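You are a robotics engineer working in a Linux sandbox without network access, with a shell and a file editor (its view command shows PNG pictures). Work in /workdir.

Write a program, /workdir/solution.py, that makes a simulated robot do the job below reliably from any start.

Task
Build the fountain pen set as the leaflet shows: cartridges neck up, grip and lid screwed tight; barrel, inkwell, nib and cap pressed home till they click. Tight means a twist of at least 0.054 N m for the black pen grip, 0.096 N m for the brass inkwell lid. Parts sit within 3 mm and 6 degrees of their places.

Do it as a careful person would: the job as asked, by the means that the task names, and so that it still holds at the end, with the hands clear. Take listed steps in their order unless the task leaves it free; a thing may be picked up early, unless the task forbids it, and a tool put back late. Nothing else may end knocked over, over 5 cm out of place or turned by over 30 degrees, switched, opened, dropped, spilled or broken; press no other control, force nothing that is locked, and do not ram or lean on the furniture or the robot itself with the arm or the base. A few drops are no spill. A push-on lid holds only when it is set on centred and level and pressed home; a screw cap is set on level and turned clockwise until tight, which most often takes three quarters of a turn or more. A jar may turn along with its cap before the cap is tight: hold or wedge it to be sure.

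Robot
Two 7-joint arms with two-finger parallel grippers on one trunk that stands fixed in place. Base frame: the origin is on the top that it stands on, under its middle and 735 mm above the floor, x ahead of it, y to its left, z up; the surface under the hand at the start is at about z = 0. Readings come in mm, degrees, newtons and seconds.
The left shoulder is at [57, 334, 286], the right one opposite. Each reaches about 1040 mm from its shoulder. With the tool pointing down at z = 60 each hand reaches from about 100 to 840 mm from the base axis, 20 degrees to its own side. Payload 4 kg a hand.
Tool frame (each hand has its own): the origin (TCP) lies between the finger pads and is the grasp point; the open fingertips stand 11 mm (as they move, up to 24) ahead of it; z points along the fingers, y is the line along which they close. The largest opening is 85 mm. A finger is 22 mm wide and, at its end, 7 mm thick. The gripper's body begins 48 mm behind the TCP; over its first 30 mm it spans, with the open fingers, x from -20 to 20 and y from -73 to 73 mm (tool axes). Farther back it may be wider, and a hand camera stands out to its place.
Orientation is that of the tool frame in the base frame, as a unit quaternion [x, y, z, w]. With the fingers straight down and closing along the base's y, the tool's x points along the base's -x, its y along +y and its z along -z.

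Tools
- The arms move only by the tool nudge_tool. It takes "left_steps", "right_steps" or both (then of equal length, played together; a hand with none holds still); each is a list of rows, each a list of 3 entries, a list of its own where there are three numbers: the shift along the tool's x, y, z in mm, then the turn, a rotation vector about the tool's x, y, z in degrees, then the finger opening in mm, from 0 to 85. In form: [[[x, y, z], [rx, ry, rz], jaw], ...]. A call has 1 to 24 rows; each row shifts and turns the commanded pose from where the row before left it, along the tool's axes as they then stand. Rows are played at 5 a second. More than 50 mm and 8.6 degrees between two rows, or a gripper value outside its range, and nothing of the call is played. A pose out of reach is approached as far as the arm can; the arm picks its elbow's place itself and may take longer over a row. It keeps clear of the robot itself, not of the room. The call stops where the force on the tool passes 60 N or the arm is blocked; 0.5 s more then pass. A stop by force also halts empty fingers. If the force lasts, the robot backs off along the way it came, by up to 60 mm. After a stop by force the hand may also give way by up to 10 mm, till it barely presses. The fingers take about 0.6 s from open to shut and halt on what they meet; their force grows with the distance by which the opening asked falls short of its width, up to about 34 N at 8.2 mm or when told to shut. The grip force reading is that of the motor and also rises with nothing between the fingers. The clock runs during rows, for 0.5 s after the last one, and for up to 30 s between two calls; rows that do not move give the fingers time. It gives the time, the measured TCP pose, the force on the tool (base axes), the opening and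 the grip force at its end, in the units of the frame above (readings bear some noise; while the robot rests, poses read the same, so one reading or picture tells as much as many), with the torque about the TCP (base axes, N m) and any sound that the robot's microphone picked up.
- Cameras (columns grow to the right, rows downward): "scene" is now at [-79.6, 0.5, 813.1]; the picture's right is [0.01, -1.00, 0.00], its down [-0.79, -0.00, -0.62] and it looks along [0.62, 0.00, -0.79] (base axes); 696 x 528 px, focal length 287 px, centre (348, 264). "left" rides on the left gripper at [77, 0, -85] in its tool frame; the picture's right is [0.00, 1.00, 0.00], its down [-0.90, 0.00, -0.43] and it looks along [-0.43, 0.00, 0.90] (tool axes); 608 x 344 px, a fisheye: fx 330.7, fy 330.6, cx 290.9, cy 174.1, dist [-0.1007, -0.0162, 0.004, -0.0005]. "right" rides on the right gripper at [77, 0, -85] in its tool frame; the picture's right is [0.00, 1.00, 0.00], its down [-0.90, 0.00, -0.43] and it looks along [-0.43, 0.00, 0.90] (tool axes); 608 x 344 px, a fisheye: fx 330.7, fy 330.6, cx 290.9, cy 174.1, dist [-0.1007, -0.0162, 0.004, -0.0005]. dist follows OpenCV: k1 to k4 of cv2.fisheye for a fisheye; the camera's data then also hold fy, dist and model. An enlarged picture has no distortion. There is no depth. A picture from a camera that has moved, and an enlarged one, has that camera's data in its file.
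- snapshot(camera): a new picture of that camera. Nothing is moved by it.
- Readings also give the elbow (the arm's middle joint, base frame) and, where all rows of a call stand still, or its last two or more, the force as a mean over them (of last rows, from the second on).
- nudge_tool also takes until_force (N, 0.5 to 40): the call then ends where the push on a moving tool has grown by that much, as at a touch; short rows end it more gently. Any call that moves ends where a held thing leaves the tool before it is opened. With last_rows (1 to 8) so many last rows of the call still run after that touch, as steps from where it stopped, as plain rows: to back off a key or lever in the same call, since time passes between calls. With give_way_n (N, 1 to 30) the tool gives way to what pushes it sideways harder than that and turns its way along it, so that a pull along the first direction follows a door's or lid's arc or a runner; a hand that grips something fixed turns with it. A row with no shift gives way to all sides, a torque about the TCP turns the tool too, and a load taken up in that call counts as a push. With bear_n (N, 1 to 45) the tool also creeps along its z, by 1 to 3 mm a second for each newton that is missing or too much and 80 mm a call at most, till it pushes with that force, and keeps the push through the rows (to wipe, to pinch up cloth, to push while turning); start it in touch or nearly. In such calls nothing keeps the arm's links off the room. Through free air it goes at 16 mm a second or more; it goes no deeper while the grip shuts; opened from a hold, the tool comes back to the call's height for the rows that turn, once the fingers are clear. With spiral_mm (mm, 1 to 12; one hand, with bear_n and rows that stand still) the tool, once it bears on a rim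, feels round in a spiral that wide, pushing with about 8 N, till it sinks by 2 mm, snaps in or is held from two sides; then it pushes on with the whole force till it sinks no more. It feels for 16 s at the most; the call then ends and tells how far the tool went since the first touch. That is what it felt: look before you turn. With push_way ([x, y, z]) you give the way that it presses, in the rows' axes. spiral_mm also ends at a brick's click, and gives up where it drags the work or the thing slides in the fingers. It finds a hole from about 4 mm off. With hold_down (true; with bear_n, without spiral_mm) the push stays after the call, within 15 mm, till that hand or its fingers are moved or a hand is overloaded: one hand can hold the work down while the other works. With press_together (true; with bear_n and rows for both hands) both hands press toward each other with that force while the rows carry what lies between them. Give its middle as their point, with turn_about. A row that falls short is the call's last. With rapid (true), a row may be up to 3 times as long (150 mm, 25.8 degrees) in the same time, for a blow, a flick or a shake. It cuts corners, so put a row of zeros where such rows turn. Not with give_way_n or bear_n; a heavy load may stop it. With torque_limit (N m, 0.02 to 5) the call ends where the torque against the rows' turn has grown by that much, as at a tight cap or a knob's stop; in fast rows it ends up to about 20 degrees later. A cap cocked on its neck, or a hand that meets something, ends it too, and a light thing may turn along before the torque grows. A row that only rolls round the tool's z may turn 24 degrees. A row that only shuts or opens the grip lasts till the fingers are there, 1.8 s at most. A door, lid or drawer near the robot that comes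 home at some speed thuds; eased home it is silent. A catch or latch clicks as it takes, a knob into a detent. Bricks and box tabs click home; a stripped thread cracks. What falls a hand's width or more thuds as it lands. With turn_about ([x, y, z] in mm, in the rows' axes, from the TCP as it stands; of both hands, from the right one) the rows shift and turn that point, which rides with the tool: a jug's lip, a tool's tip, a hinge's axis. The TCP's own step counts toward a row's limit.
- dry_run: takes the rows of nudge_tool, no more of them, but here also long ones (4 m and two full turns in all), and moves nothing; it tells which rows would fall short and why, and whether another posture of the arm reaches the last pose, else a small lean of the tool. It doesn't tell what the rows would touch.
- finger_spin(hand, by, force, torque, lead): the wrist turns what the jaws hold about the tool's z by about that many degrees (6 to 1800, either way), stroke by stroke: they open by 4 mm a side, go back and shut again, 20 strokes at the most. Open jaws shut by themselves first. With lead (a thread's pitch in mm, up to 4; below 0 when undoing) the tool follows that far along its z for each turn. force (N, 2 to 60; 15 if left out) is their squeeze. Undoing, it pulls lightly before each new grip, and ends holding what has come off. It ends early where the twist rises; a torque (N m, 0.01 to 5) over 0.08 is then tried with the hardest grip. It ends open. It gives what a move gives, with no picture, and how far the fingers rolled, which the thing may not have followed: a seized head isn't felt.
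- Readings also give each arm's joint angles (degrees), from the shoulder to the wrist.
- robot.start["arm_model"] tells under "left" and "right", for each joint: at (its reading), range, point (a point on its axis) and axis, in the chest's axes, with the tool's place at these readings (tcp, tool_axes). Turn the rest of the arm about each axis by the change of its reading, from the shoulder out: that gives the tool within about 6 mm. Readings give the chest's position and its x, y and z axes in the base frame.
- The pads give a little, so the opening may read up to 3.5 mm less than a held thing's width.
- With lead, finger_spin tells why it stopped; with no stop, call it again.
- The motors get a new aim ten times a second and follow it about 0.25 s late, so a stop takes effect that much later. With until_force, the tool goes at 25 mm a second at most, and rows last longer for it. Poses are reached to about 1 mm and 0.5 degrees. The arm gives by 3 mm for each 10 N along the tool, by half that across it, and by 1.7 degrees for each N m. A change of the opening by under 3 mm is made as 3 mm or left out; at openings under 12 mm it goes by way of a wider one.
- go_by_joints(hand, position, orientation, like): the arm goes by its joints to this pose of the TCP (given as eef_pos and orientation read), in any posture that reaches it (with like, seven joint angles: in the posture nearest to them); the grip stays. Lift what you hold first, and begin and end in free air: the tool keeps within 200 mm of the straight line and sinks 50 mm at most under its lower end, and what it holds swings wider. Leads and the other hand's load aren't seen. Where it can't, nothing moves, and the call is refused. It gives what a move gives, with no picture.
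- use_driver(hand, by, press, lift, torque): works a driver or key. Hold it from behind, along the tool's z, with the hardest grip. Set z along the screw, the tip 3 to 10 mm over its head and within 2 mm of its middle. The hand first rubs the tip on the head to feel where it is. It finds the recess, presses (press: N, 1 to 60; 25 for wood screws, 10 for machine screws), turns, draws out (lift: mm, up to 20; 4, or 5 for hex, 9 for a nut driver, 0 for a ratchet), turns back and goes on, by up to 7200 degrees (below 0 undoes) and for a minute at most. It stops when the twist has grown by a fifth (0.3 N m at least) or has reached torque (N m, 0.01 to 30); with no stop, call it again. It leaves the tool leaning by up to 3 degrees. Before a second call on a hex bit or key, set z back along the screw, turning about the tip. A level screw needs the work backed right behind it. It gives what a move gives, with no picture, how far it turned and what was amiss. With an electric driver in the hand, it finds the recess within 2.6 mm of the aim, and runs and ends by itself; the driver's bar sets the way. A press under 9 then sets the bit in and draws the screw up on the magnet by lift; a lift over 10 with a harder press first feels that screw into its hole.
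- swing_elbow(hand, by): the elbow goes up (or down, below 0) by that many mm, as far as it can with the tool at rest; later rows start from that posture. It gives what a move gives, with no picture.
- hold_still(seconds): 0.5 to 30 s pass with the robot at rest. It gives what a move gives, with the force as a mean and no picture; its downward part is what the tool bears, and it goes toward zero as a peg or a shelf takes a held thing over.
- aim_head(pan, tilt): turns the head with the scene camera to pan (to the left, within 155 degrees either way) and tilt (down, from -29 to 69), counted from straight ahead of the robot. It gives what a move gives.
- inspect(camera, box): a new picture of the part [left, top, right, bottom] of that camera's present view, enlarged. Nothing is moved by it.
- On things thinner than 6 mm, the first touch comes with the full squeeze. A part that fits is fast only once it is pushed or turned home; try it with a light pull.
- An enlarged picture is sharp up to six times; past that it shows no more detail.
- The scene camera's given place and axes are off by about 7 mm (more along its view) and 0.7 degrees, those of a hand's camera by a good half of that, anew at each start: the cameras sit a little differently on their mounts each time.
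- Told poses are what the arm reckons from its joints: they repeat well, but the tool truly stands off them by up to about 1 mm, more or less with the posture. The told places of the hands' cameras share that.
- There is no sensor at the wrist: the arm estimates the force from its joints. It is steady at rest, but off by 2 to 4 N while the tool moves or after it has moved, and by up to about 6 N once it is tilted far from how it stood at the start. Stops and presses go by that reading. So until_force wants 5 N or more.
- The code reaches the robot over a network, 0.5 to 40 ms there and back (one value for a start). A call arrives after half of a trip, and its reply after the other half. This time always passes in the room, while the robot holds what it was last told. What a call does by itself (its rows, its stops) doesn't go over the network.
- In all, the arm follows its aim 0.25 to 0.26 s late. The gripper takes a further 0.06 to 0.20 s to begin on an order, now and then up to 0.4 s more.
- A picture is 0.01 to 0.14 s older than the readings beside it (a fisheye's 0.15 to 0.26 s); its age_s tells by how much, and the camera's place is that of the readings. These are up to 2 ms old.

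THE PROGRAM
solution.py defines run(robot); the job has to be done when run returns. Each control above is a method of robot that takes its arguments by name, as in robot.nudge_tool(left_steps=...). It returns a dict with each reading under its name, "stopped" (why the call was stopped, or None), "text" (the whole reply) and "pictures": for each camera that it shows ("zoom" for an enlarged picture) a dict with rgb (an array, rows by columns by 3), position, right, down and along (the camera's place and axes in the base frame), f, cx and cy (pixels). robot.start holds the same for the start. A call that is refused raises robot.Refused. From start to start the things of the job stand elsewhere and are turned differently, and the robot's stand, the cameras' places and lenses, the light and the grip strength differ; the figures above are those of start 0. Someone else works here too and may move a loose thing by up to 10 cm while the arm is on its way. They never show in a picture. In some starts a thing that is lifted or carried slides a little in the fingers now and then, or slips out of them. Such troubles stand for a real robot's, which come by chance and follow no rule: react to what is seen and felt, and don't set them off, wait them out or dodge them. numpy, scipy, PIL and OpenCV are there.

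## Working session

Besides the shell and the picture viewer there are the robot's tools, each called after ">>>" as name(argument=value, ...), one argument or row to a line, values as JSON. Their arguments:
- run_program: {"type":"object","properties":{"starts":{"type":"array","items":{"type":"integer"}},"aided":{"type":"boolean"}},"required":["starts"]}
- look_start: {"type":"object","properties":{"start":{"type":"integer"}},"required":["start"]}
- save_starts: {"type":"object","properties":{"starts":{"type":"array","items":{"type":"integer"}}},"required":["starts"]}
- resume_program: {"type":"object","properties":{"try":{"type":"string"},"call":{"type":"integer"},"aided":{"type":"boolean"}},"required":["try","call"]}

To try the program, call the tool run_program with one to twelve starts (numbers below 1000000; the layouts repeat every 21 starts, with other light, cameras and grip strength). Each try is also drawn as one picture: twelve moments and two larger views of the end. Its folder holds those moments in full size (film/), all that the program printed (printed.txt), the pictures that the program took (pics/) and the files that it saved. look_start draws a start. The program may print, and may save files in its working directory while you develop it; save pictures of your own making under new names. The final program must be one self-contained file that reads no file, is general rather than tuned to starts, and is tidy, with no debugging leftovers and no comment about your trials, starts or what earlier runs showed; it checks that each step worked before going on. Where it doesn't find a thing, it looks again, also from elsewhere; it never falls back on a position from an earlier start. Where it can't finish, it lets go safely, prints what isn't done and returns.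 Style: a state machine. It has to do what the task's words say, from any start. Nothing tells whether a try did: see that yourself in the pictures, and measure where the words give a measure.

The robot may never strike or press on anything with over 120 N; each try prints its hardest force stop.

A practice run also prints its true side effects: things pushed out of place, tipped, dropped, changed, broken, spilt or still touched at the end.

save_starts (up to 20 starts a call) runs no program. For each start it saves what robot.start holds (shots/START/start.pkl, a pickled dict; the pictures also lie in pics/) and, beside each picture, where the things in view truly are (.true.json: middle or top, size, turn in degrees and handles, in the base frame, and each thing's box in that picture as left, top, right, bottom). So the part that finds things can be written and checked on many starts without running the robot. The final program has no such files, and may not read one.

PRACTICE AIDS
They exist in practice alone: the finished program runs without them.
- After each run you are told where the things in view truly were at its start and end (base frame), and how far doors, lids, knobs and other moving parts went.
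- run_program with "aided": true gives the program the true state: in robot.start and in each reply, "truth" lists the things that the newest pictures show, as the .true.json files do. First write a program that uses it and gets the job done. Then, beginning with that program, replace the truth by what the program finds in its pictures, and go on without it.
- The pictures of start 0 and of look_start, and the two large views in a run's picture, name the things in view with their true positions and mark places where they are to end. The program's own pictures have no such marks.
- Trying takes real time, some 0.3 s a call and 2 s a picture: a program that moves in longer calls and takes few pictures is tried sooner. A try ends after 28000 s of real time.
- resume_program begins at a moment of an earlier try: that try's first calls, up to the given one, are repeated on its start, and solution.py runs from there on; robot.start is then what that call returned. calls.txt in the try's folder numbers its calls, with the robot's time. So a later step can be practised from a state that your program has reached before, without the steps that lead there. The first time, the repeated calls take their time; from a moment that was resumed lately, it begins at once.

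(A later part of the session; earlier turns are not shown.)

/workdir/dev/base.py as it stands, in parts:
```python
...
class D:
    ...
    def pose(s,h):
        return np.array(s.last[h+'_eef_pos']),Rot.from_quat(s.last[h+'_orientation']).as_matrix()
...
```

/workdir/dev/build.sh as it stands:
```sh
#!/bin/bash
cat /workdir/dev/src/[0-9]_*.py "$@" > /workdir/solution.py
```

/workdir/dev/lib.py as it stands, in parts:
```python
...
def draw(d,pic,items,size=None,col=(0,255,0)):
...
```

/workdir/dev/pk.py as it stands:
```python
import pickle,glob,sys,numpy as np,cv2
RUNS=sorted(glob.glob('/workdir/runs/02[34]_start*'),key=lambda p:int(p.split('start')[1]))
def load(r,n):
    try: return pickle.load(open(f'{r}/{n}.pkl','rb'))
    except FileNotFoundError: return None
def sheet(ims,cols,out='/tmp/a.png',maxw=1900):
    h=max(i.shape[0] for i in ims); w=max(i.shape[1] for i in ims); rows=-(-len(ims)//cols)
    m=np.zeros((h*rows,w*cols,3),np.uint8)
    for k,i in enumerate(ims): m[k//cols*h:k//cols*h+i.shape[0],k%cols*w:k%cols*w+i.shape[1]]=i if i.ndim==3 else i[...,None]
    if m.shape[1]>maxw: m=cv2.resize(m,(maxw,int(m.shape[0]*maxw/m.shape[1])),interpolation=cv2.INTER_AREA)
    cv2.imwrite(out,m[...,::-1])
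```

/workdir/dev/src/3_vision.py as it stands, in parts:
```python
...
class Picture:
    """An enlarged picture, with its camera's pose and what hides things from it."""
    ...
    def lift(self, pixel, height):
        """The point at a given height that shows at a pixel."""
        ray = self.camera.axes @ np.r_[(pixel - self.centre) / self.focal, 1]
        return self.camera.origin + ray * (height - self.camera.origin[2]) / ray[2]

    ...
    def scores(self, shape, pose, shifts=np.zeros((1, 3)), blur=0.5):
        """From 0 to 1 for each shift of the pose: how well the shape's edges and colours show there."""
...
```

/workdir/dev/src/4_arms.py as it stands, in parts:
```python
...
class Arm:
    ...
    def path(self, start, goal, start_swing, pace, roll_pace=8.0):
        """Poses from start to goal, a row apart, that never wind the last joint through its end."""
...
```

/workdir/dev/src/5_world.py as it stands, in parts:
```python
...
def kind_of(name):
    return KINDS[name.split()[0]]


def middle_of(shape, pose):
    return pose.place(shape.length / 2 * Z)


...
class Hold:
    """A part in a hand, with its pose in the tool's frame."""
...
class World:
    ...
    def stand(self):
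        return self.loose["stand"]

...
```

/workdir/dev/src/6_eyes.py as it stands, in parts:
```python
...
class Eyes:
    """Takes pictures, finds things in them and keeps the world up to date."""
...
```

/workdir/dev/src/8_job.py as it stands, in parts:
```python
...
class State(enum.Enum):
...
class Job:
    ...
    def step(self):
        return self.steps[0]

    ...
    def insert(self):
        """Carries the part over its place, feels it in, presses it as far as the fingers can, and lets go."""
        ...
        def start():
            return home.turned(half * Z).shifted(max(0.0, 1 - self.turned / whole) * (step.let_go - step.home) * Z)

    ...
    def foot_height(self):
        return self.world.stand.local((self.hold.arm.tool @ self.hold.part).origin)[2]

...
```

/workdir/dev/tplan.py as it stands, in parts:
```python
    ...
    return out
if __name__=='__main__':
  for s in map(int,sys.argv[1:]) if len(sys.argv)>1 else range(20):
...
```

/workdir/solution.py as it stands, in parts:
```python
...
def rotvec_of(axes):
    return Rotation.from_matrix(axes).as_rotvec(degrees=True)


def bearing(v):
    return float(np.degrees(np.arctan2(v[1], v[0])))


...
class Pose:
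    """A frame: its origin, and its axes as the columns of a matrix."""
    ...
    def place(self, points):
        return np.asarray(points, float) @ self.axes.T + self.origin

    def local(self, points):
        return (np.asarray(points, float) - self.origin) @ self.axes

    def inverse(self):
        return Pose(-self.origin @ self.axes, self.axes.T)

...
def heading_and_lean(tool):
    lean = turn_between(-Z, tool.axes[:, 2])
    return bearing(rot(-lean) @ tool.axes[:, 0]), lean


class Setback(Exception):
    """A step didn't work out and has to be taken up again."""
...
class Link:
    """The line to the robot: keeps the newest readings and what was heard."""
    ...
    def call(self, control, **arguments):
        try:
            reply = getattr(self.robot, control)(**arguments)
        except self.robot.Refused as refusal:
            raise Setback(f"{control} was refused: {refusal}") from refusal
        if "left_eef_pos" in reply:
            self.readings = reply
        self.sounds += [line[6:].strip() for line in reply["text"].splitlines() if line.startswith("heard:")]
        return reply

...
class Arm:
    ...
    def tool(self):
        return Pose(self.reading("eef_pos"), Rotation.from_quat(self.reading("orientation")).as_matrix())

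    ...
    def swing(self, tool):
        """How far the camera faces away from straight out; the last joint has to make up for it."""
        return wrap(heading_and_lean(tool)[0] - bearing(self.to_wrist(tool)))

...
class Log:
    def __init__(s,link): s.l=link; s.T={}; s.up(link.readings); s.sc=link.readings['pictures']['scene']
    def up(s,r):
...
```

```bash
cd /workdir && cat > dev/dbg.py <<'EOF'


# ---- dev only
import pickle, time, base64, traceback
np.set_printoptions(precision=1, suppress=True, linewidth=220)
class G: n = 0; job = None; truth = []; log = None; rec = None; t = 0; live = True; resume = None; stop = None; seen = {}
def L(*a):
    s = '%4d %5.0f ' % (G.n, G.t) + ' '.join(str(x) for x in a)
    if G.log: G.log.write(s + '\n'); G.log.flush()
    else: print(s)
def pp(p): return (p.origin.copy(), p.axes.copy())
def snap(j):
    w, e = j.world, j.eyes
    return dict(fixed={k: pp(v[1]) for k, v in w.fixed.items()}, loose={k: pp(v) for k, v in w.loose.items()}, built={k: pp(v) for k, v in w.built.items()},
        mounts={k: pp(v) for k, v in e.mounts.items()}, tones=dict(e.tones), head=pp(e.head), steps=[s.part for s in j.steps],
        lenses={k: dict(f=v['f'], cx=v['cx'], cy=v['cy'], shape=v['rgb'].shape) for k, v in e.lenses.items()},
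        hold=j.hold and (j.hold.arm.name, j.hold.name, pp(j.hold.part), {k: v for k, v in vars(j.hold).items() if k not in ('arm', 'name', 'part')}), jaws=[a.jaw for a in j.arms],
        plain={k: v for k, v in vars(j).items() if isinstance(v, (bool, int, float))}, n=G.n)
def restore(j, s):
    w, e = j.world, j.eyes
    w.fixed = {k: (LEAFLET if k == 'leaflet' else FIXTURES[k][0], Pose(*v)) for k, v in s['fixed'].items()}
    w.loose = {k: Pose(*v) for k, v in s['loose'].items()}; w.built = {k: Pose(*v) for k, v in s['built'].items()}
    e.mounts = {k: Pose(*v) for k, v in s['mounts'].items()}; e.tones = dict(s['tones']); e.head = Pose(*s['head'])
    e.lenses = {k: dict(v, rgb=np.zeros(v['shape'], np.uint8)) for k, v in s['lenses'].items()}
    j.steps = [x for x in STEPS if x.part in s['steps']]
    for a, v in zip(j.arms, s['jaws']): a.jaw = v
    h = s['hold']; j.hold = h and Hold(j.arms[h[0] == 'right'], h[1], Pose(*h[2]), **h[3])
    vars(j).update(s['plain'])
def terr(name, pose):
    k = name.split()[0]; shape = kind_of(name).shape
    c = [o for o in G.truth if o['name'].split()[-1] == k]
    if not c: return 'no truth'
    m = middle_of(shape, pose); o = min(c, key=lambda o: np.linalg.norm(m - o['centre']))
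    return 'err %s tilt %.0f/%s yaw %.1f/%s' % (m - o['centre'], pose.tilt, o['tilt'], pose.yaw if pose.tilt < 45 else bearing(pose.axes[:, 2]), o['yaw'])
_call = Link.call
def call(s, control, **a):
    r = _call(s, control, **a); G.n += 1; G.t = r.get('time_s', G.t)
    if r.get('truth'): G.truth = r['truth']
    if G.rec:
        q = {k: v for k, v in r.items() if k != 'pictures'}; q['pictures'] = {k: {x: y for x, y in v.items() if x != 'rgb'} for k, v in (r.get('pictures') or {}).items()}
        pickle.dump(('call', G.n, control, a, q), G.rec); G.rec.flush()
    if control not in ('inspect', 'snapshot', 'hold_still', 'aim_head'):
        h = a.get('hand') or ('left' if 'left_steps' in a else 'right')
        L('   .', control[:5], h[0], len(a.get(h + '_steps', [])), {k: v for k, v in a.items() if k not in ('left_steps', 'right_steps', 'hand', 'position', 'orientation', 'like', 'push_way')} or '', np.array(r[h + '_eef_pos']), 'F', np.array(r[h + '_force']), 'w', r[h + '_gripper_width'], (r['stopped'] or '')[:70], [l for l in r['text'].splitlines() if l.startswith('heard')] or '')
    return r
Link.call = call
def enc(a): return ('arm', a.name) if isinstance(a, Arm) else ('step', a.part) if isinstance(a, Step) else ('hold',) if isinstance(a, Hold) else ('pose', pp(a)) if isinstance(a, Pose) else ('plain', a) if isinstance(a, (str, int, float, list, tuple, np.ndarray)) else ('other',)
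def wrapm(cls, name, after=None, mark=False, before=None):
    f = getattr(cls, name)
    def g(s, *a, **k):
        if mark and G.rec: pickle.dump(('mark', G.n, cls.__name__ + '.' + name, [enc(x) for x in a], snap(G.job)), G.rec); G.rec.flush()
        if before: before(s, *a)
        t = time.process_time(); r = f(s, *a, **k)
        if after: after(r, time.process_time() - t, s, *a)
        return r
    setattr(cls, name, g)
def entering(name):
    def f(s):
        L('==', name.upper(), s.steps[0].part if s.steps else '')
        if G.stop and G.stop(s, name): raise SystemExit
    return f
for _s in State:
    if _s is not State.DONE: wrapm(Job, _s.name.lower(), mark=True, before=entering(_s.name.lower()))
def dplan(p): return 'none' if p.arm is None else '%s at %s swing %.0f lean %.0f cost %.1f open %.0f%s' % (p.arm.name, p.tool.origin, p.arm.swing(p.tool), np.linalg.norm(heading_and_lean(p.tool)[1]), p.cost, p.opening, ' ASIDE' * p.aside)
wrapm(Job, 'aim', mark=True)
for _m in ('find_board', 'survey', 'scan', 'sight'): wrapm(Eyes, _m, mark=True, after=lambda r, t, s, *a, _m=_m: t > 3 and L('  ', _m, 'cpu %.0f' % t))
wrapm(Eyes, 'calibrate', mark=True, after=lambda r, t, s, arm, rack: L('  calibrate', arm.name, (MOUNT.inverse() @ s.mounts[arm.name]).origin, rotvec_of(MOUNT.axes.T @ s.mounts[arm.name].axes), 'rack off', r - s.world.fixed[rack][1].origin, 'cpu %.0f' % t))
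wrapm(Eyes, 'keep', after=lambda r, t, s, name, fit: L('  keep', name, '%.2f' % fit.score, fit.pose.origin, terr(name, fit.pose)))
def _ih(s, picture, hold, *a): G.was = hold.part
wrapm(Eyes, 'in_hand', before=_ih, after=lambda r, t, s, pic, hold, *a: L('  in_hand', hold.name, '%.2f' % pic.scores(kind_of(hold.name).shape, r)[0], 'moved', hold.part.origin - G.was.origin, rotvec_of(hold.part.axes @ G.was.axes.T), terr(hold.name, r)))
wrapm(Eyes, 'offered', mark=True, before=_ih, after=lambda r, t, s, taker, hold, offer: L('  offered', hold.name, 'moved', hold.part.origin - G.was.origin, rotvec_of(hold.part.axes @ G.was.axes.T), terr(hold.name, offer @ hold.part)))
wrapm(Eyes, 'host', after=lambda r, t, s, pic, step: L('  host off stand', s.world.stand.local(r.place((*step.spot, step.entered))) - (*step.spot, step.entered), rotvec_of(s.world.stand.axes.T @ r.axes)))
wrapm(Eyes, 'seated', mark=True, after=lambda r, t, s, arm, step: L('  seated', step.part, r and 'proud %.1f %s' % (s.world.built[step.part].origin[2] - step.home, terr(step.part, r))))
wrapm(Planner, 'pick', after=lambda r, t, s, *a: L('  plan pick', dplan(r)))
wrapm(Planner, 'passing', after=lambda r, t, s, *a: L('  plan pass', r[0].origin, dplan(r[1])))
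wrapm(Planner, 'strokes', after=lambda r, t, s, *a: L('  plan strokes', r[1], dplan(r[0])))
wrapm(Job, 'feel_in', after=lambda r, t, s, *a: L('  feel_in', r, 'foot %.1f' % s.foot_height()))
wrapm(Job, 'press', after=lambda r, t, s, arm, goal, idle, *a: L('  press', r, 'goal %.1f idle %.1f' % (goal, idle)))
_sb = Setback.__init__
Setback.__init__ = lambda s, *a: (L('!! SETBACK', *a), _sb(s, *a))[1]
def run(robot):
    G.log, G.rec = open('log.txt', 'w'), open('rec.pkl', 'wb')
    robot.start.setdefault('pictures', {})
    pickle.dump(('call', 0, 'start', {}, {k: v for k, v in robot.start.items() if k != 'pictures'}), G.rec)
    G.job = j = Job(robot)
    try:
        if G.resume:
            name, s = pickle.loads(base64.b64decode(G.resume)); restore(j, s); G.n = s['n']
            first = [State[name.upper()]]; o = j.orient; j.orient = lambda: first.pop() if first else o()
        j.run()
    except SystemExit: print('dev stop')
    except Exception: L(traceback.format_exc()); print(traceback.format_exc())
    L('END cpu %.0f' % time.process_time())
EOF
cat > dev/rp.py <<'EOF'
"""offline replay helpers"""
from lib import *
import os,json
exec(compile(open('/workdir/dev/dbg.py').read(),'/workdir/dev/dbg.py','exec'))
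class Stop(Exception): pass
def rdir(r): return sorted(glob.glob('/workdir/runs/%s*'%r))[0] if not str(r).startswith('/') else r
def records(r):
    out=[]; f=open(rdir(r)+'/rec.pkl','rb')
    while True:
        try: out.append(pickle.load(f))
        except Exception: return out
class Fake:
    class Refused(Exception): pass
    def __init__(s,r,recs,n):
        s.dir=rdir(r); s.calls={x[1]:x for x in recs if x[0]=='call'}; s.n=n; k=n
        while k not in s.calls or 'left_eef_pos' not in s.calls[k][4]: k=k-1 if k>0 else 0
        s.start=dict(s.calls[k][4],pictures={}); s.shots=[]
        for k in sorted(s.calls):
            if k<=n and s.calls[k][4].get('truth'): G.truth=s.calls[k][4]['truth']
    def __getattr__(s,c):
        def f(**a):
            s.n+=1
            if s.n not in s.calls or s.calls[s.n][2]!=c: raise Stop('%d: wanted %s'%(s.n,c))
            r=dict(s.calls[s.n][4]); r['pictures']={k:dict(v,rgb=cv2.imread('%s/pics/%03d_%s.png'%(s.dir,picno(s.dir,s.calls,s.n),k))[...,::-1].copy()) for k,v in r['pictures'].items()}
            s.shots+=list(r['pictures'].values()); return r
        return f
def picno(d,calls,n): return n+OFF
OFF=0
def marks(r,name=None): return [x for x in records(r) if x[0]=='mark' and (name is None or x[2].endswith('.'+name))]
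def setup(r,m,recs=None):
    fk=Fake(r,recs or records(r),m[1]); G.n=m[1]; G.job=j=Job(fk); restore(j,m[4])
    dec=lambda a:{'arm':lambda:j.arms[a[1]=='right'],'step':lambda:next(s for s in STEPS if s.part==a[1]),'hold':lambda:j.hold,'pose':lambda:Pose(*a[1]),'plain':lambda:a[1],'other':lambda:None}[a[0]]()
    c,n=m[2].split('.'); return j,fk,functools.partial(getattr(j if c=='Job' else j.eyes,n),*map(dec,m[3]))
def replay(r,name,n):
    m=[x for x in marks(r,name) if x[1]>=n][0]; j,fk,f=setup(r,m)
    try: res=f()
    except (Stop,Setback) as e: res=e
    return j,fk,res
def resume(r,name,n,extra=''):
    m=[x for x in marks(r) if x[2]=='Job.'+name and x[1]>=n][0]
    open('/tmp/res.py','w').write('G.resume=%r\n%s\n'%(base64.b64encode(pickle.dumps((name,m[4]))),extra))
    os.system('/workdir/dev/build.sh /workdir/dev/dbg.py /tmp/res.py'); print('resume at call',m[1])
if __name__=='__main__':
    if sys.argv[1]=='resume': resume(sys.argv[2],sys.argv[3],int(sys.argv[4]),*sys.argv[5:])
    else: print(replay(sys.argv[1],sys.argv[2],int(sys.argv[3]))[2])
EOF
dev/build.sh dev/dbg.py && python3 -c "import solution" && echo ok
```

```text
ok
```

>>> run_program(
  starts=[0],
  aided=true,
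)

```text
start 0: the program ran to its end; ended at 208 s after 133 calls; force stops 0; side effects: none; picture: runs/025_start0/film.png
truly, at the start (base frame, mm): green marble stand middle [243.0, 188.0, 33.0], turned -93.0 degrees; ink cartridge middle [223.0, -162.0, 46.0], turned -91.0 degrees; ink cartridge middle [222.0, -207.0, 46.0], turned -91.0 degrees; ink cartridge middle [221.0, -252.0, 46.0], turned -91.0 degrees; six-sided pen barrel middle [368.0, 62.0, 44.0], turned -91.0 degrees; black pen grip middle [407.0, -123.0, 16.0], turned -137.0 degrees; gold pen nib middle [371.0, 172.0, 30.0], turned -91.0 degrees; peach pen cap middle [280.0, 328.0, 17.0], turned -146.0 degrees; blue inkwell middle [275.0, -131.0, 29.0], turned 139.0 degrees; brass inkwell lid middle [368.0, -333.0, 16.0], turned -166.0 degrees; pen set leaflet middle [578.0, -19.0, 133.0], turned -90.0 degrees; cream craft board middle [297.0, -6.0, 12.0], turned -91.0 degrees
truly, at the end (base frame, mm): green marble stand middle [243.0, 188.0, 33.0], turned -93.0 degrees; ink cartridge middle [138.0, 181.0, 10.0], turned -96.0 degrees; ink cartridge middle [222.0, -207.0, 46.0], turned -91.0 degrees; ink cartridge middle [221.0, -252.0, 46.0], turned -91.0 degrees; six-sided pen barrel middle [243.0, 188.0, 66.0], turned -93.0 degrees; black pen grip middle [407.0, -123.0, 16.0], turned -137.0 degrees; gold pen nib middle [371.0, 172.0, 30.0], turned -91.0 degrees; peach pen cap middle [280.0, 328.0, 17.0], turned -146.0 degrees; blue inkwell middle [275.0, -131.0, 29.0], turned 139.0 degrees; brass inkwell lid middle [368.0, -333.0, 16.0], turned -166.0 degrees; orange t-shirt middle [211.0, 587.0, 38.0], its own corners (two of the hem, then the upper outer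 ends) [[138.0, 587.0, 1.0], [210.0, 601.0, 1.0], [264.0, 494.0, 1.0], [162.0, 672.0, 1.0]], the middle of its top edge [290.0, 578.0, 7.0], 19% lying open
The barrel is in place.
PUSH: the cartridge 1 isn't on the stand
PICK: the cartridge 1 is no longer where it was
PICK: the cartridge 1 is no longer where it was
PICK: the cartridge 1 is no longer where it was
PICK: no hand gets into place to pick up the cartridge 1
PICK: no hand gets into place to pick up the cartridge 1
PICK: the cartridge 1 is no longer where it was
PICK: no hand gets into place to pick up the cartridge 1
Not done: cartridge 1, grip, nib, cap, inkwell, lid, cartridge 2, cartridge 3
```

```bash
cd /workdir && head -90 runs/025_start0/log.txt | cut -c1-220; ls runs/025_start0/pics | head -30 | tr '\n' ' '
```

```text
   0     0 == ORIENT barrel
   1     6    . go_by l 0  [329.7 540.1 299.4] F [ 1.  -0.6  0.7] w 85.1  
   2    12    . go_by r 0  [ 330.3 -539.4  299.6] F [-0.3 -0.1  0.1] w 85.1  
   6    14    find_board cpu 3
   7    21    . nudge l 13  [370.8 117.4 215.3] F [-0.1  0.4  1.3] w 85.1  
  10    22   calibrate left [ 0.3 -2.8 -0.3] [ 0.4 -0.1 -0.2] rack off [0.7 0.  0. ] cpu 1
  11    26    . nudge l 13  [330.  540.9 301. ] F [ 1.1 -1.   0.3] w 85.1  
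  12    30    . nudge r 11  [ 222.  -205.7  213.8] F [0.2 0.7 1.4] w 85.1  
  15    31   calibrate right [ 0.8  1.8 -0.6] [ 0.5 -0.5  0.5] rack off [1.7 1.5 0. ] cpu 1
  15    31 == SURVEY barrel
  16    35    . nudge r 11  [ 330.4 -538.3  302.9] F [ 0.3 -1.6  0.9] w 85.1  
  17    36    . nudge r 1  [ 330.2 -541.2  298.5] F [-1.1 -0.9  0.5] w 85.1  
  19    36   keep stand 0.79 [245.1 189.8   9. ] err [2.1 1.8 0. ] tilt 0/0 yaw -93.4/-93.0
  19    36   keep inkwell 0.72 [ 274.8 -129.8    9. ] err [-0.2  1.2  0. ] tilt 0/0 yaw 49.4/139.0
  19    36   keep lid 0.81 [ 367.1 -332.9    9.1] err [-0.9  0.1 -0.4] tilt 0/0 yaw 0.0/-166.0
  22    36   keep cap 0.56 [296.7 307.6  19.2] err [2.9 2.7 0.2] tilt 94/90 yaw 120.8/-146.0
  22    36   keep grip 0.61 [ 420.2 -111.1   16.2] err [-0.1  0.6  0.2] tilt 90/94 yaw -139.8/-137.0
  22    36    survey cpu 9
  22    36 == PICK barrel
  22    36   plan pick right at [369.2  62.7  69.1] swing -54 lean 0 cost 1.2 open 31
  23    50    . nudge r 19  [370.4  62.  122. ] F [ 0.  -1.8  0. ] w 31.2  
  25    51   keep barrel 0.82 [367.4  63.4   9. ] err [-0.6  1.4 -0. ] tilt 0/0 yaw -91.3/-91.0
  25    51   plan pick right at [367.4  63.4  69.1] swing -53 lean 0 cost 0.8 open 31
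  26    55    . nudge r 11 {'until_force': 12.0} [368.1  63.2  69. ] F [ 1.8  0.8 -1.2] w 31.2  
  27    56    . nudge r 3  [368.1  63.2  68.9] F [ 1.9  0.7 -1.2] w 14.7  
  28    58    . nudge r 4 {'until_force': 25} [367.9  63.3  89. ] F [ 1.   0.1 -0.8] w 14.7  
  29    59    . nudge r 3  [367.5  63.2 119.4] F [-0.4  0.6 -0.3] w 14.7  
  29    59 == INSERT barrel
  30    61    . nudge r 7  [244.1 189.3 133. ] F [ 0.5 -0.7 -0.5] w 14.7  
  32    62   in_hand barrel 0.72 moved [-0.7  0.  -0.1] [-0.1 -0.7  0.1] err [-1.3  0.9  0.1] tilt 1/0 yaw -93.2/-93.0
  32    62   keep stand 0.80 [242.3 189.    9. ] err [-0.7  1.   0. ] tilt 0/0 yaw -93.1/-93.0
  32    62   host off stand [ 0.  0. -0.] [0. 0. 0.]
  33    64    . nudge r 3  [242.8 188.8 121.3] F [ 0.6  0.4 -0.3] w 14.7  
  34    66    . nudge r 16 {'until_force': 7.0} [242.3 188.3 105.9] F [ 1.1 -0.3  0.3] w 14.7 stopped in row 11 (right hand): the force on the tool changed by as mu 
  34    66   feel_in True foot 36.9
  35    67    . nudge r 2  [242.3 188.3 105.9] F [ 0.7 -1.3  3.9] w 14.7  
  36    68    . nudge r 2  [242.3 188.4 105.8] F [ 0.3 -2.9  8.8] w 14.7  
  37    69    . nudge r 2  [242.4 188.5 100.8] F [ 0.7 -2.1  3.9] w 14.7  
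  38    70    . nudge r 2  [242.3 188.6  99.9] F [ 0.2 -3.6  9.6] w 14.7  
  39    71    . nudge r 2  [242.3 188.7  99.4] F [-0.2 -4.5 12.9] w 14.7  
  40    72    . nudge r 2  [242.4 188.7  98.6] F [-0.7 -5.4 16. ] w 14.7  
  41    73    . nudge r 2  [242.5 188.9  97.6] F [-1.4 -6.7 19.5] w 14.7  
  42    74    . nudge r 2  [242.5 188.7  91.5] F [-1.  -4.9 14.9] w 14.7  ['heard: snap']
  43    74    . nudge r 1  [242.5 188.8  90.8] F [-0.1 -2.2  7.5] w 14.7  
  43    74   press True goal 91.0 idle -0.7
  44    76    . nudge r 3  [242.5 188.8  90.8] F [0.4 0.6 0.4] w 23.1  
  45    78    . nudge r 4  [242.3 188.7 136.5] F [ 0.9 -0.1 -0.9] w 23.1  
  45    78 == CHECK barrel
  46    79    . nudge r 1  [242.9 188.9 142. ] F [ 0.1 -0.5 -0.1] w 29.9  
  48    80   keep stand 0.80 [242.2 189.7   9. ] err [-0.8  1.7  0. ] tilt 0/0 yaw -93.0/-93.0
  48    80   host off stand [ 0.  0. -0.] [0. 0. 0.]
  48    80   seated barrel proud 0.7 err [-0.6  1.6  0.7] tilt 0/1 yaw -93.0/-93.0
  48    80 == SURVEY cartridge 1
  49    86    . nudge r 22  [ 330.7 -540.8  302.6] F [ 0.3 -0.9 -0.1] w 29.9  
  51    86 == PICK cartridge 1
  51    86   plan pick left at [ 222.5 -160.1   71.2] swing 70 lean 0 cost 1.1 open 23
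  52    92    . nudge l 22  [ 222.2 -160.5  123. ] F [1.1 0.1 0.8] w 23.1  
  54    93   keep cartridge 1 0.76 [ 223.4 -161.6    9. ] err [ 0.4  0.4 -0.5] tilt 0/0 yaw -91.7/-91.0
  54    93   plan pick left at [ 223.4 -161.6   71.2] swing 70 lean 0 cost 0.7 open 23
  55    96    . nudge l 11 {'until_force': 12.0} [ 223.1 -162.8   71.5] F [0.4 0.1 1.3] w 23.1  
  56    98    . nudge l 3  [ 223.1 -162.7   71.4] F [0.4 0.6 1.3] w 7.3  
  57   100    . nudge l 4 {'until_force': 25} [ 222.8 -162.3   91.6] F [ 0.8 -0.5 -0.9] w 7.3  
  58   101    . nudge l 3  [ 223.5 -161.9  122. ] F [ 1.2  1.8 -0.1] w 7.3  
  58   101 == INSERT cartridge 1
  59   104    . nudge l 13  [242.1 189.8 180.7] F [ 0.  -0.9  0.5] w 7.3  
  61   105   in_hand cartridge 1 0.57 moved [-2.9 -0.3  5. ] [ 0.1 -3.4 -0. ] err [-0.5  0.6 -5.4] tilt 4/0 yaw -93.2/-93.0
  61   105   keep stand 0.78 [244.1 188.6   9. ] err [1.1 0.6 0. ] tilt 0/0 yaw -93.1/-93.0
  61   105   host off stand [-0.1 -0.2  0. ] [ 0.8 -0.4  0.6]
  62   106    . nudge l 1  [243.1 189.4 184.8] F [ 0.7 -1.2  0.4] w 7.3  
  64   108   in_hand cartridge 1 0.61 moved [-7.1  0.3 14. ] [-0.5 -7.6  0. ] err [ -1.8   0.7 -19.9] tilt 8/3 yaw -93.2/-93.0
  64   108   keep stand 0.77 [244.3 188.6   9. ] err [1.3 0.6 0. ] tilt 0/0 yaw -93.0/-93.0
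  64   108   host off stand [-0.1 -0.2  0. ] [ 1.1 -0.3  0. ]
  65   109    . nudge l 2  [237.1 187.8 198.6] F [-0.9  0.9  0.9] w 7.3  
  67   110   in_hand cartridge 1 0.65 moved [-7.1  0.3 13.4] [-0.2 -6.5  0. ] err [  1.2   0.6 -35.4] tilt 6/11 yaw -92.8/-92.0
  67   110   keep stand 0.76 [244.3 188.7   9. ] err [1.3 0.7 0. ] tilt 0/0 yaw -93.0/-93.0
  67   110   host off stand [-0.1 -0.3  0. ] [ 1.4 -0.4  0.1]
  68   112    . nudge l 2  [231.6 188.5 212. ] F [1.5 1.  1.3] w 7.3  
  69   113    . nudge l 2  [232.2 188.6 200.7] F [0.3 0.7 2.4] w 7.3  
  70   118    . nudge l 20 {'until_force': 7.0} [230.7 189.1 162.9] F [ 1.2  1.  -0.4] w 7.3  
  70   118   feel_in True foot 58.5
  70   118   press False goal 163.3 idle 1.3
  71   119    . nudge l 3  [231.5 188.9 162.9] F [ 1.8  1.  -0.4] w 15.2  ['heard: thud']
  72   120    . nudge l 2  [231.2 188.7 181. ] F [0.5 1.6 0. ] w 15.2  
  72   120 == PUSH cartridge 1
  73   123    . nudge l 12  [330.3 540.4 299.9] F [-1.2  0.5  0.9] w 15.2  
  74   128    . nudge r 22  [241.5 189.  180.5] F [-0.6 -1.4  1.2] w 0.0  
  76   129   keep stand 0.62 [242.1 189.3   9. ] err [-0.9  1.3 -0. ] tilt 0/0 yaw -93.1/-93.0
  76   129   host off stand [-0.1 -0.1  0. ] [ 1.3 -0.4 -0.1]
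  76   129   seated cartridge 1 None
  76   129 !! SETBACK the cartridge 1 isn't on the stand
000_left.json 000_left.png 000_right.json 000_right.png 000_scene.json 000_scene.png 007_scene.json 007_scene.png 008_zoom.json 008_zoom.png 012_zoom.json 012_zoom.png 013_zoom.json 013_zoom.png 018_zoom.json 018_zoom.png 019_zoom.json 019_zoom.png 023_zoom.json 023_zoom.png 024_zoom.json 024_zoom.png 025_zoom.json 025_zoom.png 027_zoom.json 027_zoom.png 028_zoom.json 028_zoom.png 032_zoom.json 032_zoom.png 
```

View /workdir/runs/025_start0/film.png

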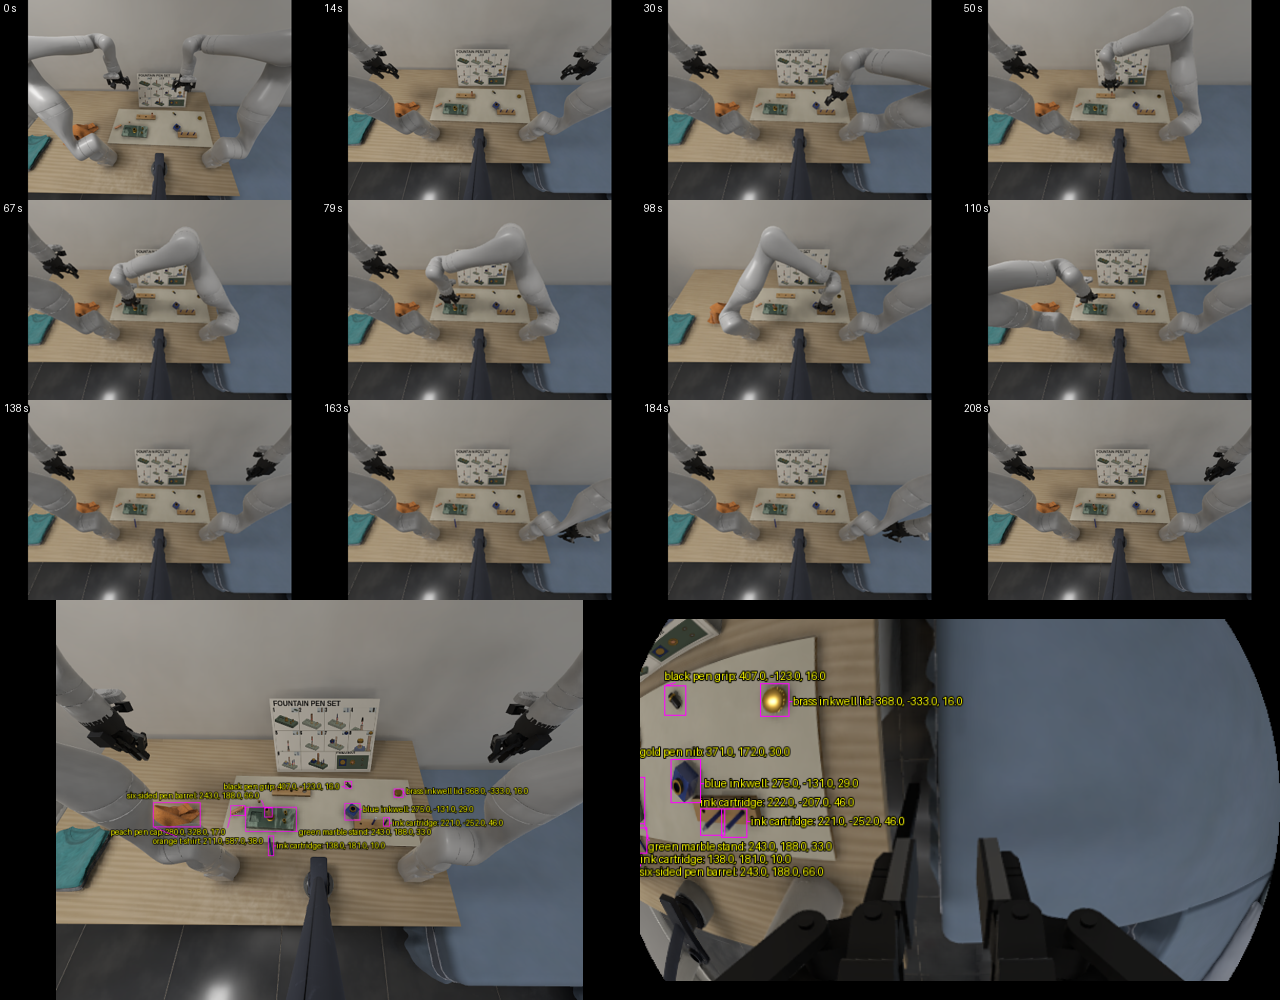

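```bash
cd /workdir && python3 - <<'EOF'
import re
s=open('dev/rp.py').read()
s=s.replace("""def picno(d,calls,n): return n+OFF
OFF=0""","""def picno(d,calls,n):
    nums=sorted({int(os.path.basename(f)[:-4].split('_')[0]) for f in glob.glob(d+'/pics/*.png')}-{0}); have=[k for k in sorted(calls) if k and calls[k][4].get('pictures')]
    return nums[len(nums)-len(have)+have.index(n)]""")
open('dev/rp.py','w').write(s)
EOF
cat > /tmp/t.py <<'EOF'
import sys; sys.path.insert(0,'/workdir/dev')
from rp import *
pics=[]
_f=Eyes.from_hand
def fh(s,arm,p):
    r=_f(s,arm,p); pics.append((r,arm.tool,G.job.hold and G.job.hold.part)); return r
Eyes.from_hand=fh
j,fk,res=replay('025','aim',58)
ims=[draw(d,p,[(CARTRIDGE,t@h)]) for d,(p,t,h) in zip(fk.shots,pics)]
sheet([ims[0],cv2.resize(fk.shots[0]['rgb'],None,fx=2,fy=2)],2,maxw=1800)
EOF
python3 /tmp/t.py | cut -c1-200
```

```text
  61   105   in_hand cartridge 1 0.57 moved [-2.9 -0.3  5. ] [ 0.1 -3.4 -0. ] err [-0.5  0.6 -5.4] tilt 4/0 yaw -93.2/-93.0
  61   105   keep stand 0.78 [244.1 188.6   9. ] err [1.1 0.6 0. ] tilt 0/0 yaw -93.1/-93.0
  61   105   host off stand [-0.1 -0.2  0. ] [ 0.8 -0.4  0.6]
  62   106    . nudge l 1  [243.1 189.4 184.8] F [ 0.7 -1.2  0.4] w 7.3  
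  64   108   in_hand cartridge 1 0.61 moved [-7.1  0.3 14. ] [-0.5 -7.6  0. ] err [ -1.8   0.7 -19.9] tilt 8/3 yaw -93.2/-93.0
  64   108   keep stand 0.77 [244.3 188.6   9. ] err [1.3 0.6 0. ] tilt 0/0 yaw -93.0/-93.0
  64   108   host off stand [-0.1 -0.2  0. ] [ 1.1 -0.3  0. ]
  65   109    . nudge l 2  [237.1 187.8 198.6] F [-0.9  0.9  0.9] w 7.3  
  67   110   in_hand cartridge 1 0.65 moved [-7.1  0.3 13.4] [-0.2 -6.5  0. ] err [  1.2   0.6 -35.4] tilt 6/11 yaw -92.8/-92.0
  67   110   keep stand 0.76 [244.3 188.7   9. ] err [1.3 0.7 0. ] tilt 0/0 yaw -93.0/-93.0
  67   110   host off stand [-0.1 -0.3  0. ] [ 1.4 -0.4  0.1]
  68   112    . nudge l 2  [231.6 188.5 212. ] F [1.5 1.  1.3] w 7.3  
```

View /tmp/a.png

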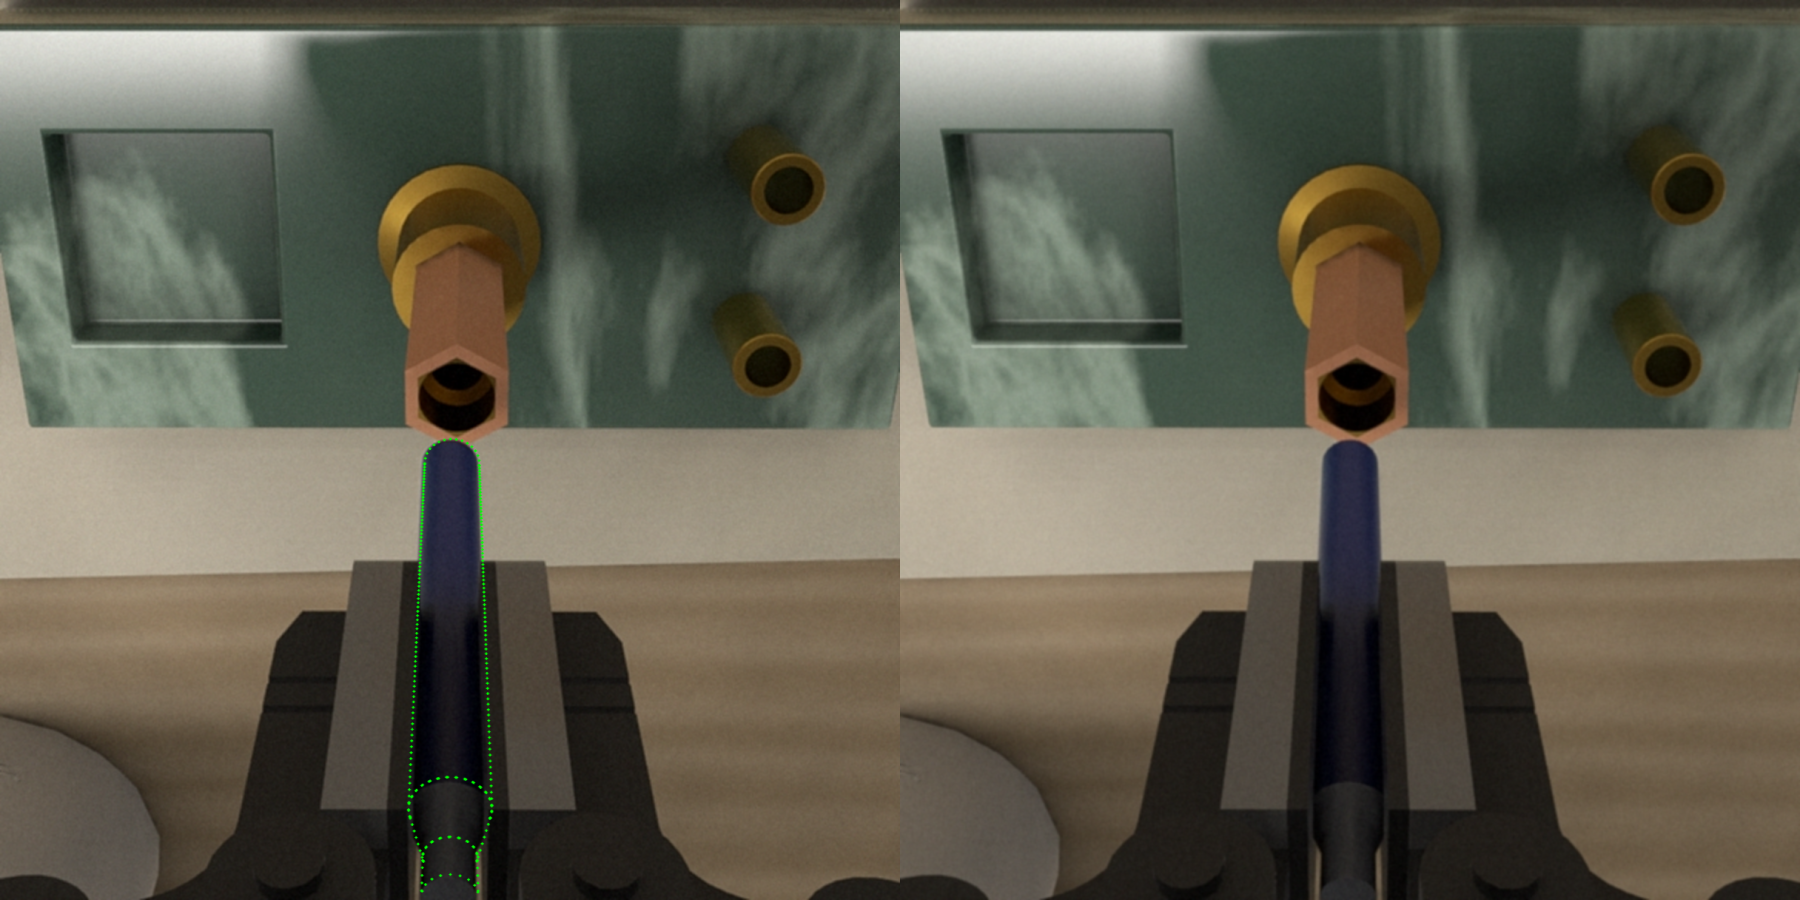

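```bash
cd /workdir && sed -n '91,200p' runs/025_start0/log.txt | grep -v ' \. ' | cut -c1-200
```

```text
  76   129 == RECOVER cartridge 1
  79   138 == SURVEY cartridge 1
  81   138   keep stand 0.76 [245.1 190.2   9. ] err [ 2.1  2.2 -0. ] tilt 0/0 yaw -93.5/-93.0
  84   138   keep cartridge 1 0.58 [  52.7 -535.5    3.7] err [-157.9 -248.5  -42.3] tilt 90/0 yaw 73.4/-91.0
  84   138    survey cpu 4
  84   138 == PICK cartridge 1
  84   138   plan pick right at [  50.6 -542.4   26.7] swing -12 lean 8 cost 10.2 open 23 ASIDE
  87   147   keep cartridge 1 0.09 [  57.5 -542.9    3.6] err [-156.7 -255.1  -42.3] tilt 90/0 yaw 79.2/-91.0
  87   147 !! SETBACK the cartridge 1 is no longer where it was
  87   147 == RECOVER cartridge 1
  90   154 == SURVEY cartridge 1
  95   154   keep cartridge 1 0.58 [  53.9 -535.7    3.4] err [-157.3 -248.5  -42.3] tilt 90/0 yaw 74.6/-91.0
  95   154    survey cpu 3
  95   154 == PICK cartridge 1
  95   154   plan pick right at [  52.  -542.7   26.7] swing -11 lean 8 cost 10.1 open 23 ASIDE
  98   163   keep cartridge 1 0.10 [  61.4 -544.4    2.7] err [-147.8 -257.8  -42.3] tilt 89/0 yaw 71.1/-91.0
  98   163 !! SETBACK the cartridge 1 is no longer where it was
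  98   163 == RECOVER cartridge 1
 101   170 == SURVEY cartridge 1
 106   170   keep cartridge 1 0.58 [  54.2 -535.9    3.7] err [-157.2 -248.7  -42.3] tilt 90/0 yaw 74.7/-91.0
 106   170    survey cpu 3
 106   170 == PICK cartridge 1
 106   170   plan pick right at [  52.3 -542.9   26.7] swing -11 lean 8 cost 10.1 open 23 ASIDE
 109   179   keep cartridge 1 0.10 [  60.4 -544.3    4.1] err [-154.7 -256.3  -42.3] tilt 91/0 yaw 80.7/-91.0
 109   179 !! SETBACK the cartridge 1 is no longer where it was
 109   179 == RECOVER cartridge 1
 112   187 == SURVEY cartridge 1
 117   187   keep cartridge 1 0.53 [  43.  -532.5    3.7] err [-161.9 -247.8  -42.3] tilt 90/0 yaw 63.8/-91.0
 117   187    survey cpu 3
 117   187 == PICK cartridge 1
 117   187 !! SETBACK no hand gets into place to pick up the cartridge 1
 117   187 == RECOVER cartridge 1
 117   187 == SURVEY cartridge 1
 119   187 == PICK cartridge 1
 119   187 !! SETBACK no hand gets into place to pick up the cartridge 1
 119   187 == RECOVER cartridge 1
 119   187 == SURVEY cartridge 1
 122   187   keep cartridge 1 0.59 [  56.7 -537.1    4.6] err [-156.  -249.6  -42.3] tilt 91/0 yaw 76.8/-91.0
 122   187 == PICK cartridge 1
 122   187   plan pick right at [  55.  -544.    26.7] swing -10 lean 8 cost 10.1 open 23 ASIDE
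 125   198   keep cartridge 1 0.11 [  65.6 -542.8    3.9] err [-144.9 -255.9  -42.3] tilt 90/0 yaw 73.4/-91.0
 125   198 !! SETBACK the cartridge 1 is no longer where it was
 125   198 == RECOVER cartridge 1
 128   205 == SURVEY cartridge 1
 133   205   keep cartridge 1 0.52 [  37.5 -529.8    4.1] err [-164.7 -246.5  -42.3] tilt 91/0 yaw 59.1/-91.0
 133   205    survey cpu 3
 133   205 == PICK cartridge 1
 133   205 !! SETBACK no hand gets into place to pick up the cartridge 1
 133   205 == FINISH cartridge 1
 133   205 END cpu 44
```

```bash
cd /workdir && cat > /tmp/t.py <<'EOF'
import sys; sys.path.insert(0,'/workdir/dev')
from rp import *
_p=Picture.patches
def pa(s,m,th,near):
    r=_p(s,m,th,near); print(m,[(round(a),s.lift(p,9).round()) for a,p in r]); return r
Picture.patches=pa
_m=Eyes.match
def ma(s,n,p,poses,reach):
    r=_m(s,n,p,poses,reach); 
    if n.startswith('cart'): print(n,middle_of(CARTRIDGE,r.pose),'%.0f %.2f'%(r.pose.tilt,r.score))
    return r
Eyes.match=ma
m=[x for x in marks('025') if x[2]=='Eyes.survey' and x[1]>=79][0]; j,fk,f=setup('025',m)
try: f()
except Stop as e: print(e)
print([o for o in G.truth if 'cart' in o['name']])
sheet([d['rgb'] for d in fk.shots[:2]],2)
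EOF
python3 /tmp/t.py | cut -c1-600
```

```text
  81     0   keep stand 0.76 [245.1 190.2   9. ] err [ 2.1  2.2 -0. ] tilt 0/0 yaw -93.5/-93.0
blue [(686, array([136., 183.,   9.])), (3094, array([75.,  3.,  9.]))]
blue [(34075, array([ 356., -534.,    9.])), (4255, array([68.,  3.,  9.])), (1971, array([  53., -485.,    9.]))]
cartridge 1 [136.  180.2  36.5] 0 0.42
cartridge 1 [143.6 185.7   3.7] 91 0.81
cartridge 1 [128.  178.7  36.5] 180 0.39
cartridge 1 [  53.5 -473.7   36.5] 0 0.49
cartridge 1 [  64.7 -494.8    3.7] 90 0.52
cartridge 1 [  50.9 -456.5   36.5] 180 0.47
cartridge 1 [60.7 -3.5 36.5] 0 0.34
cartridge 1 [81.7  5.9  3.7] 90 0.43
cartridge 1 [77.   8.9 36.5] 180 0.40
cartridge 1 [55.3  0.3 36.5] 0 0.34
cartridge 1 [61.1  3.5  3.7] 90 0.49
cartridge 1 [59.1 -3.4 36.5] 180 0.42
cartridge 1 [ 341.  -520.3   36.5] 0 0.37
cartridge 1 [ 354.8 -528.8    3.7] 89 0.40
cartridge 1 [ 336.5 -525.5   36.5] 180 0.39
cartridge 1 [  63.1 -500.5    3.7] 90 0.58
cartridge 1 [61.7  2.6  3.7] 92 0.35
cartridge 1 [  55.6 -472.2   36.5] 0 0.48
  84     0   keep cartridge 1 0.58 [  52.7 -535.5    3.7] err [-157.9 -248.5  -42.3] tilt 90/0 yaw 73.4/-91.0
  84     0    survey cpu 4
[{'name': 'ink cartridge', 'centre': [138.0, 181.0, 10.0], 'size': [7.0, 7.0, 73.0], 'yaw': -96.0, 'tilt': 79, 'foot_top_z': [-1.0, 22.0]}, {'name': 'ink cartridge', 'centre': [222.0, -207.0, 46.0], 'size': [7.0, 7.0, 73.0], 'yaw': -91.0, 'tilt': 0, 'foot_top_z': [9.0, 82.0]}, {'name': 'ink cartridge', 'centre': [221.0, -252.0, 46.0], 'size': [7.0, 7.0, 73.0], 'yaw': -91.0, 'tilt': 0, 'foot_top_z': [9.0, 82.0]}]
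```

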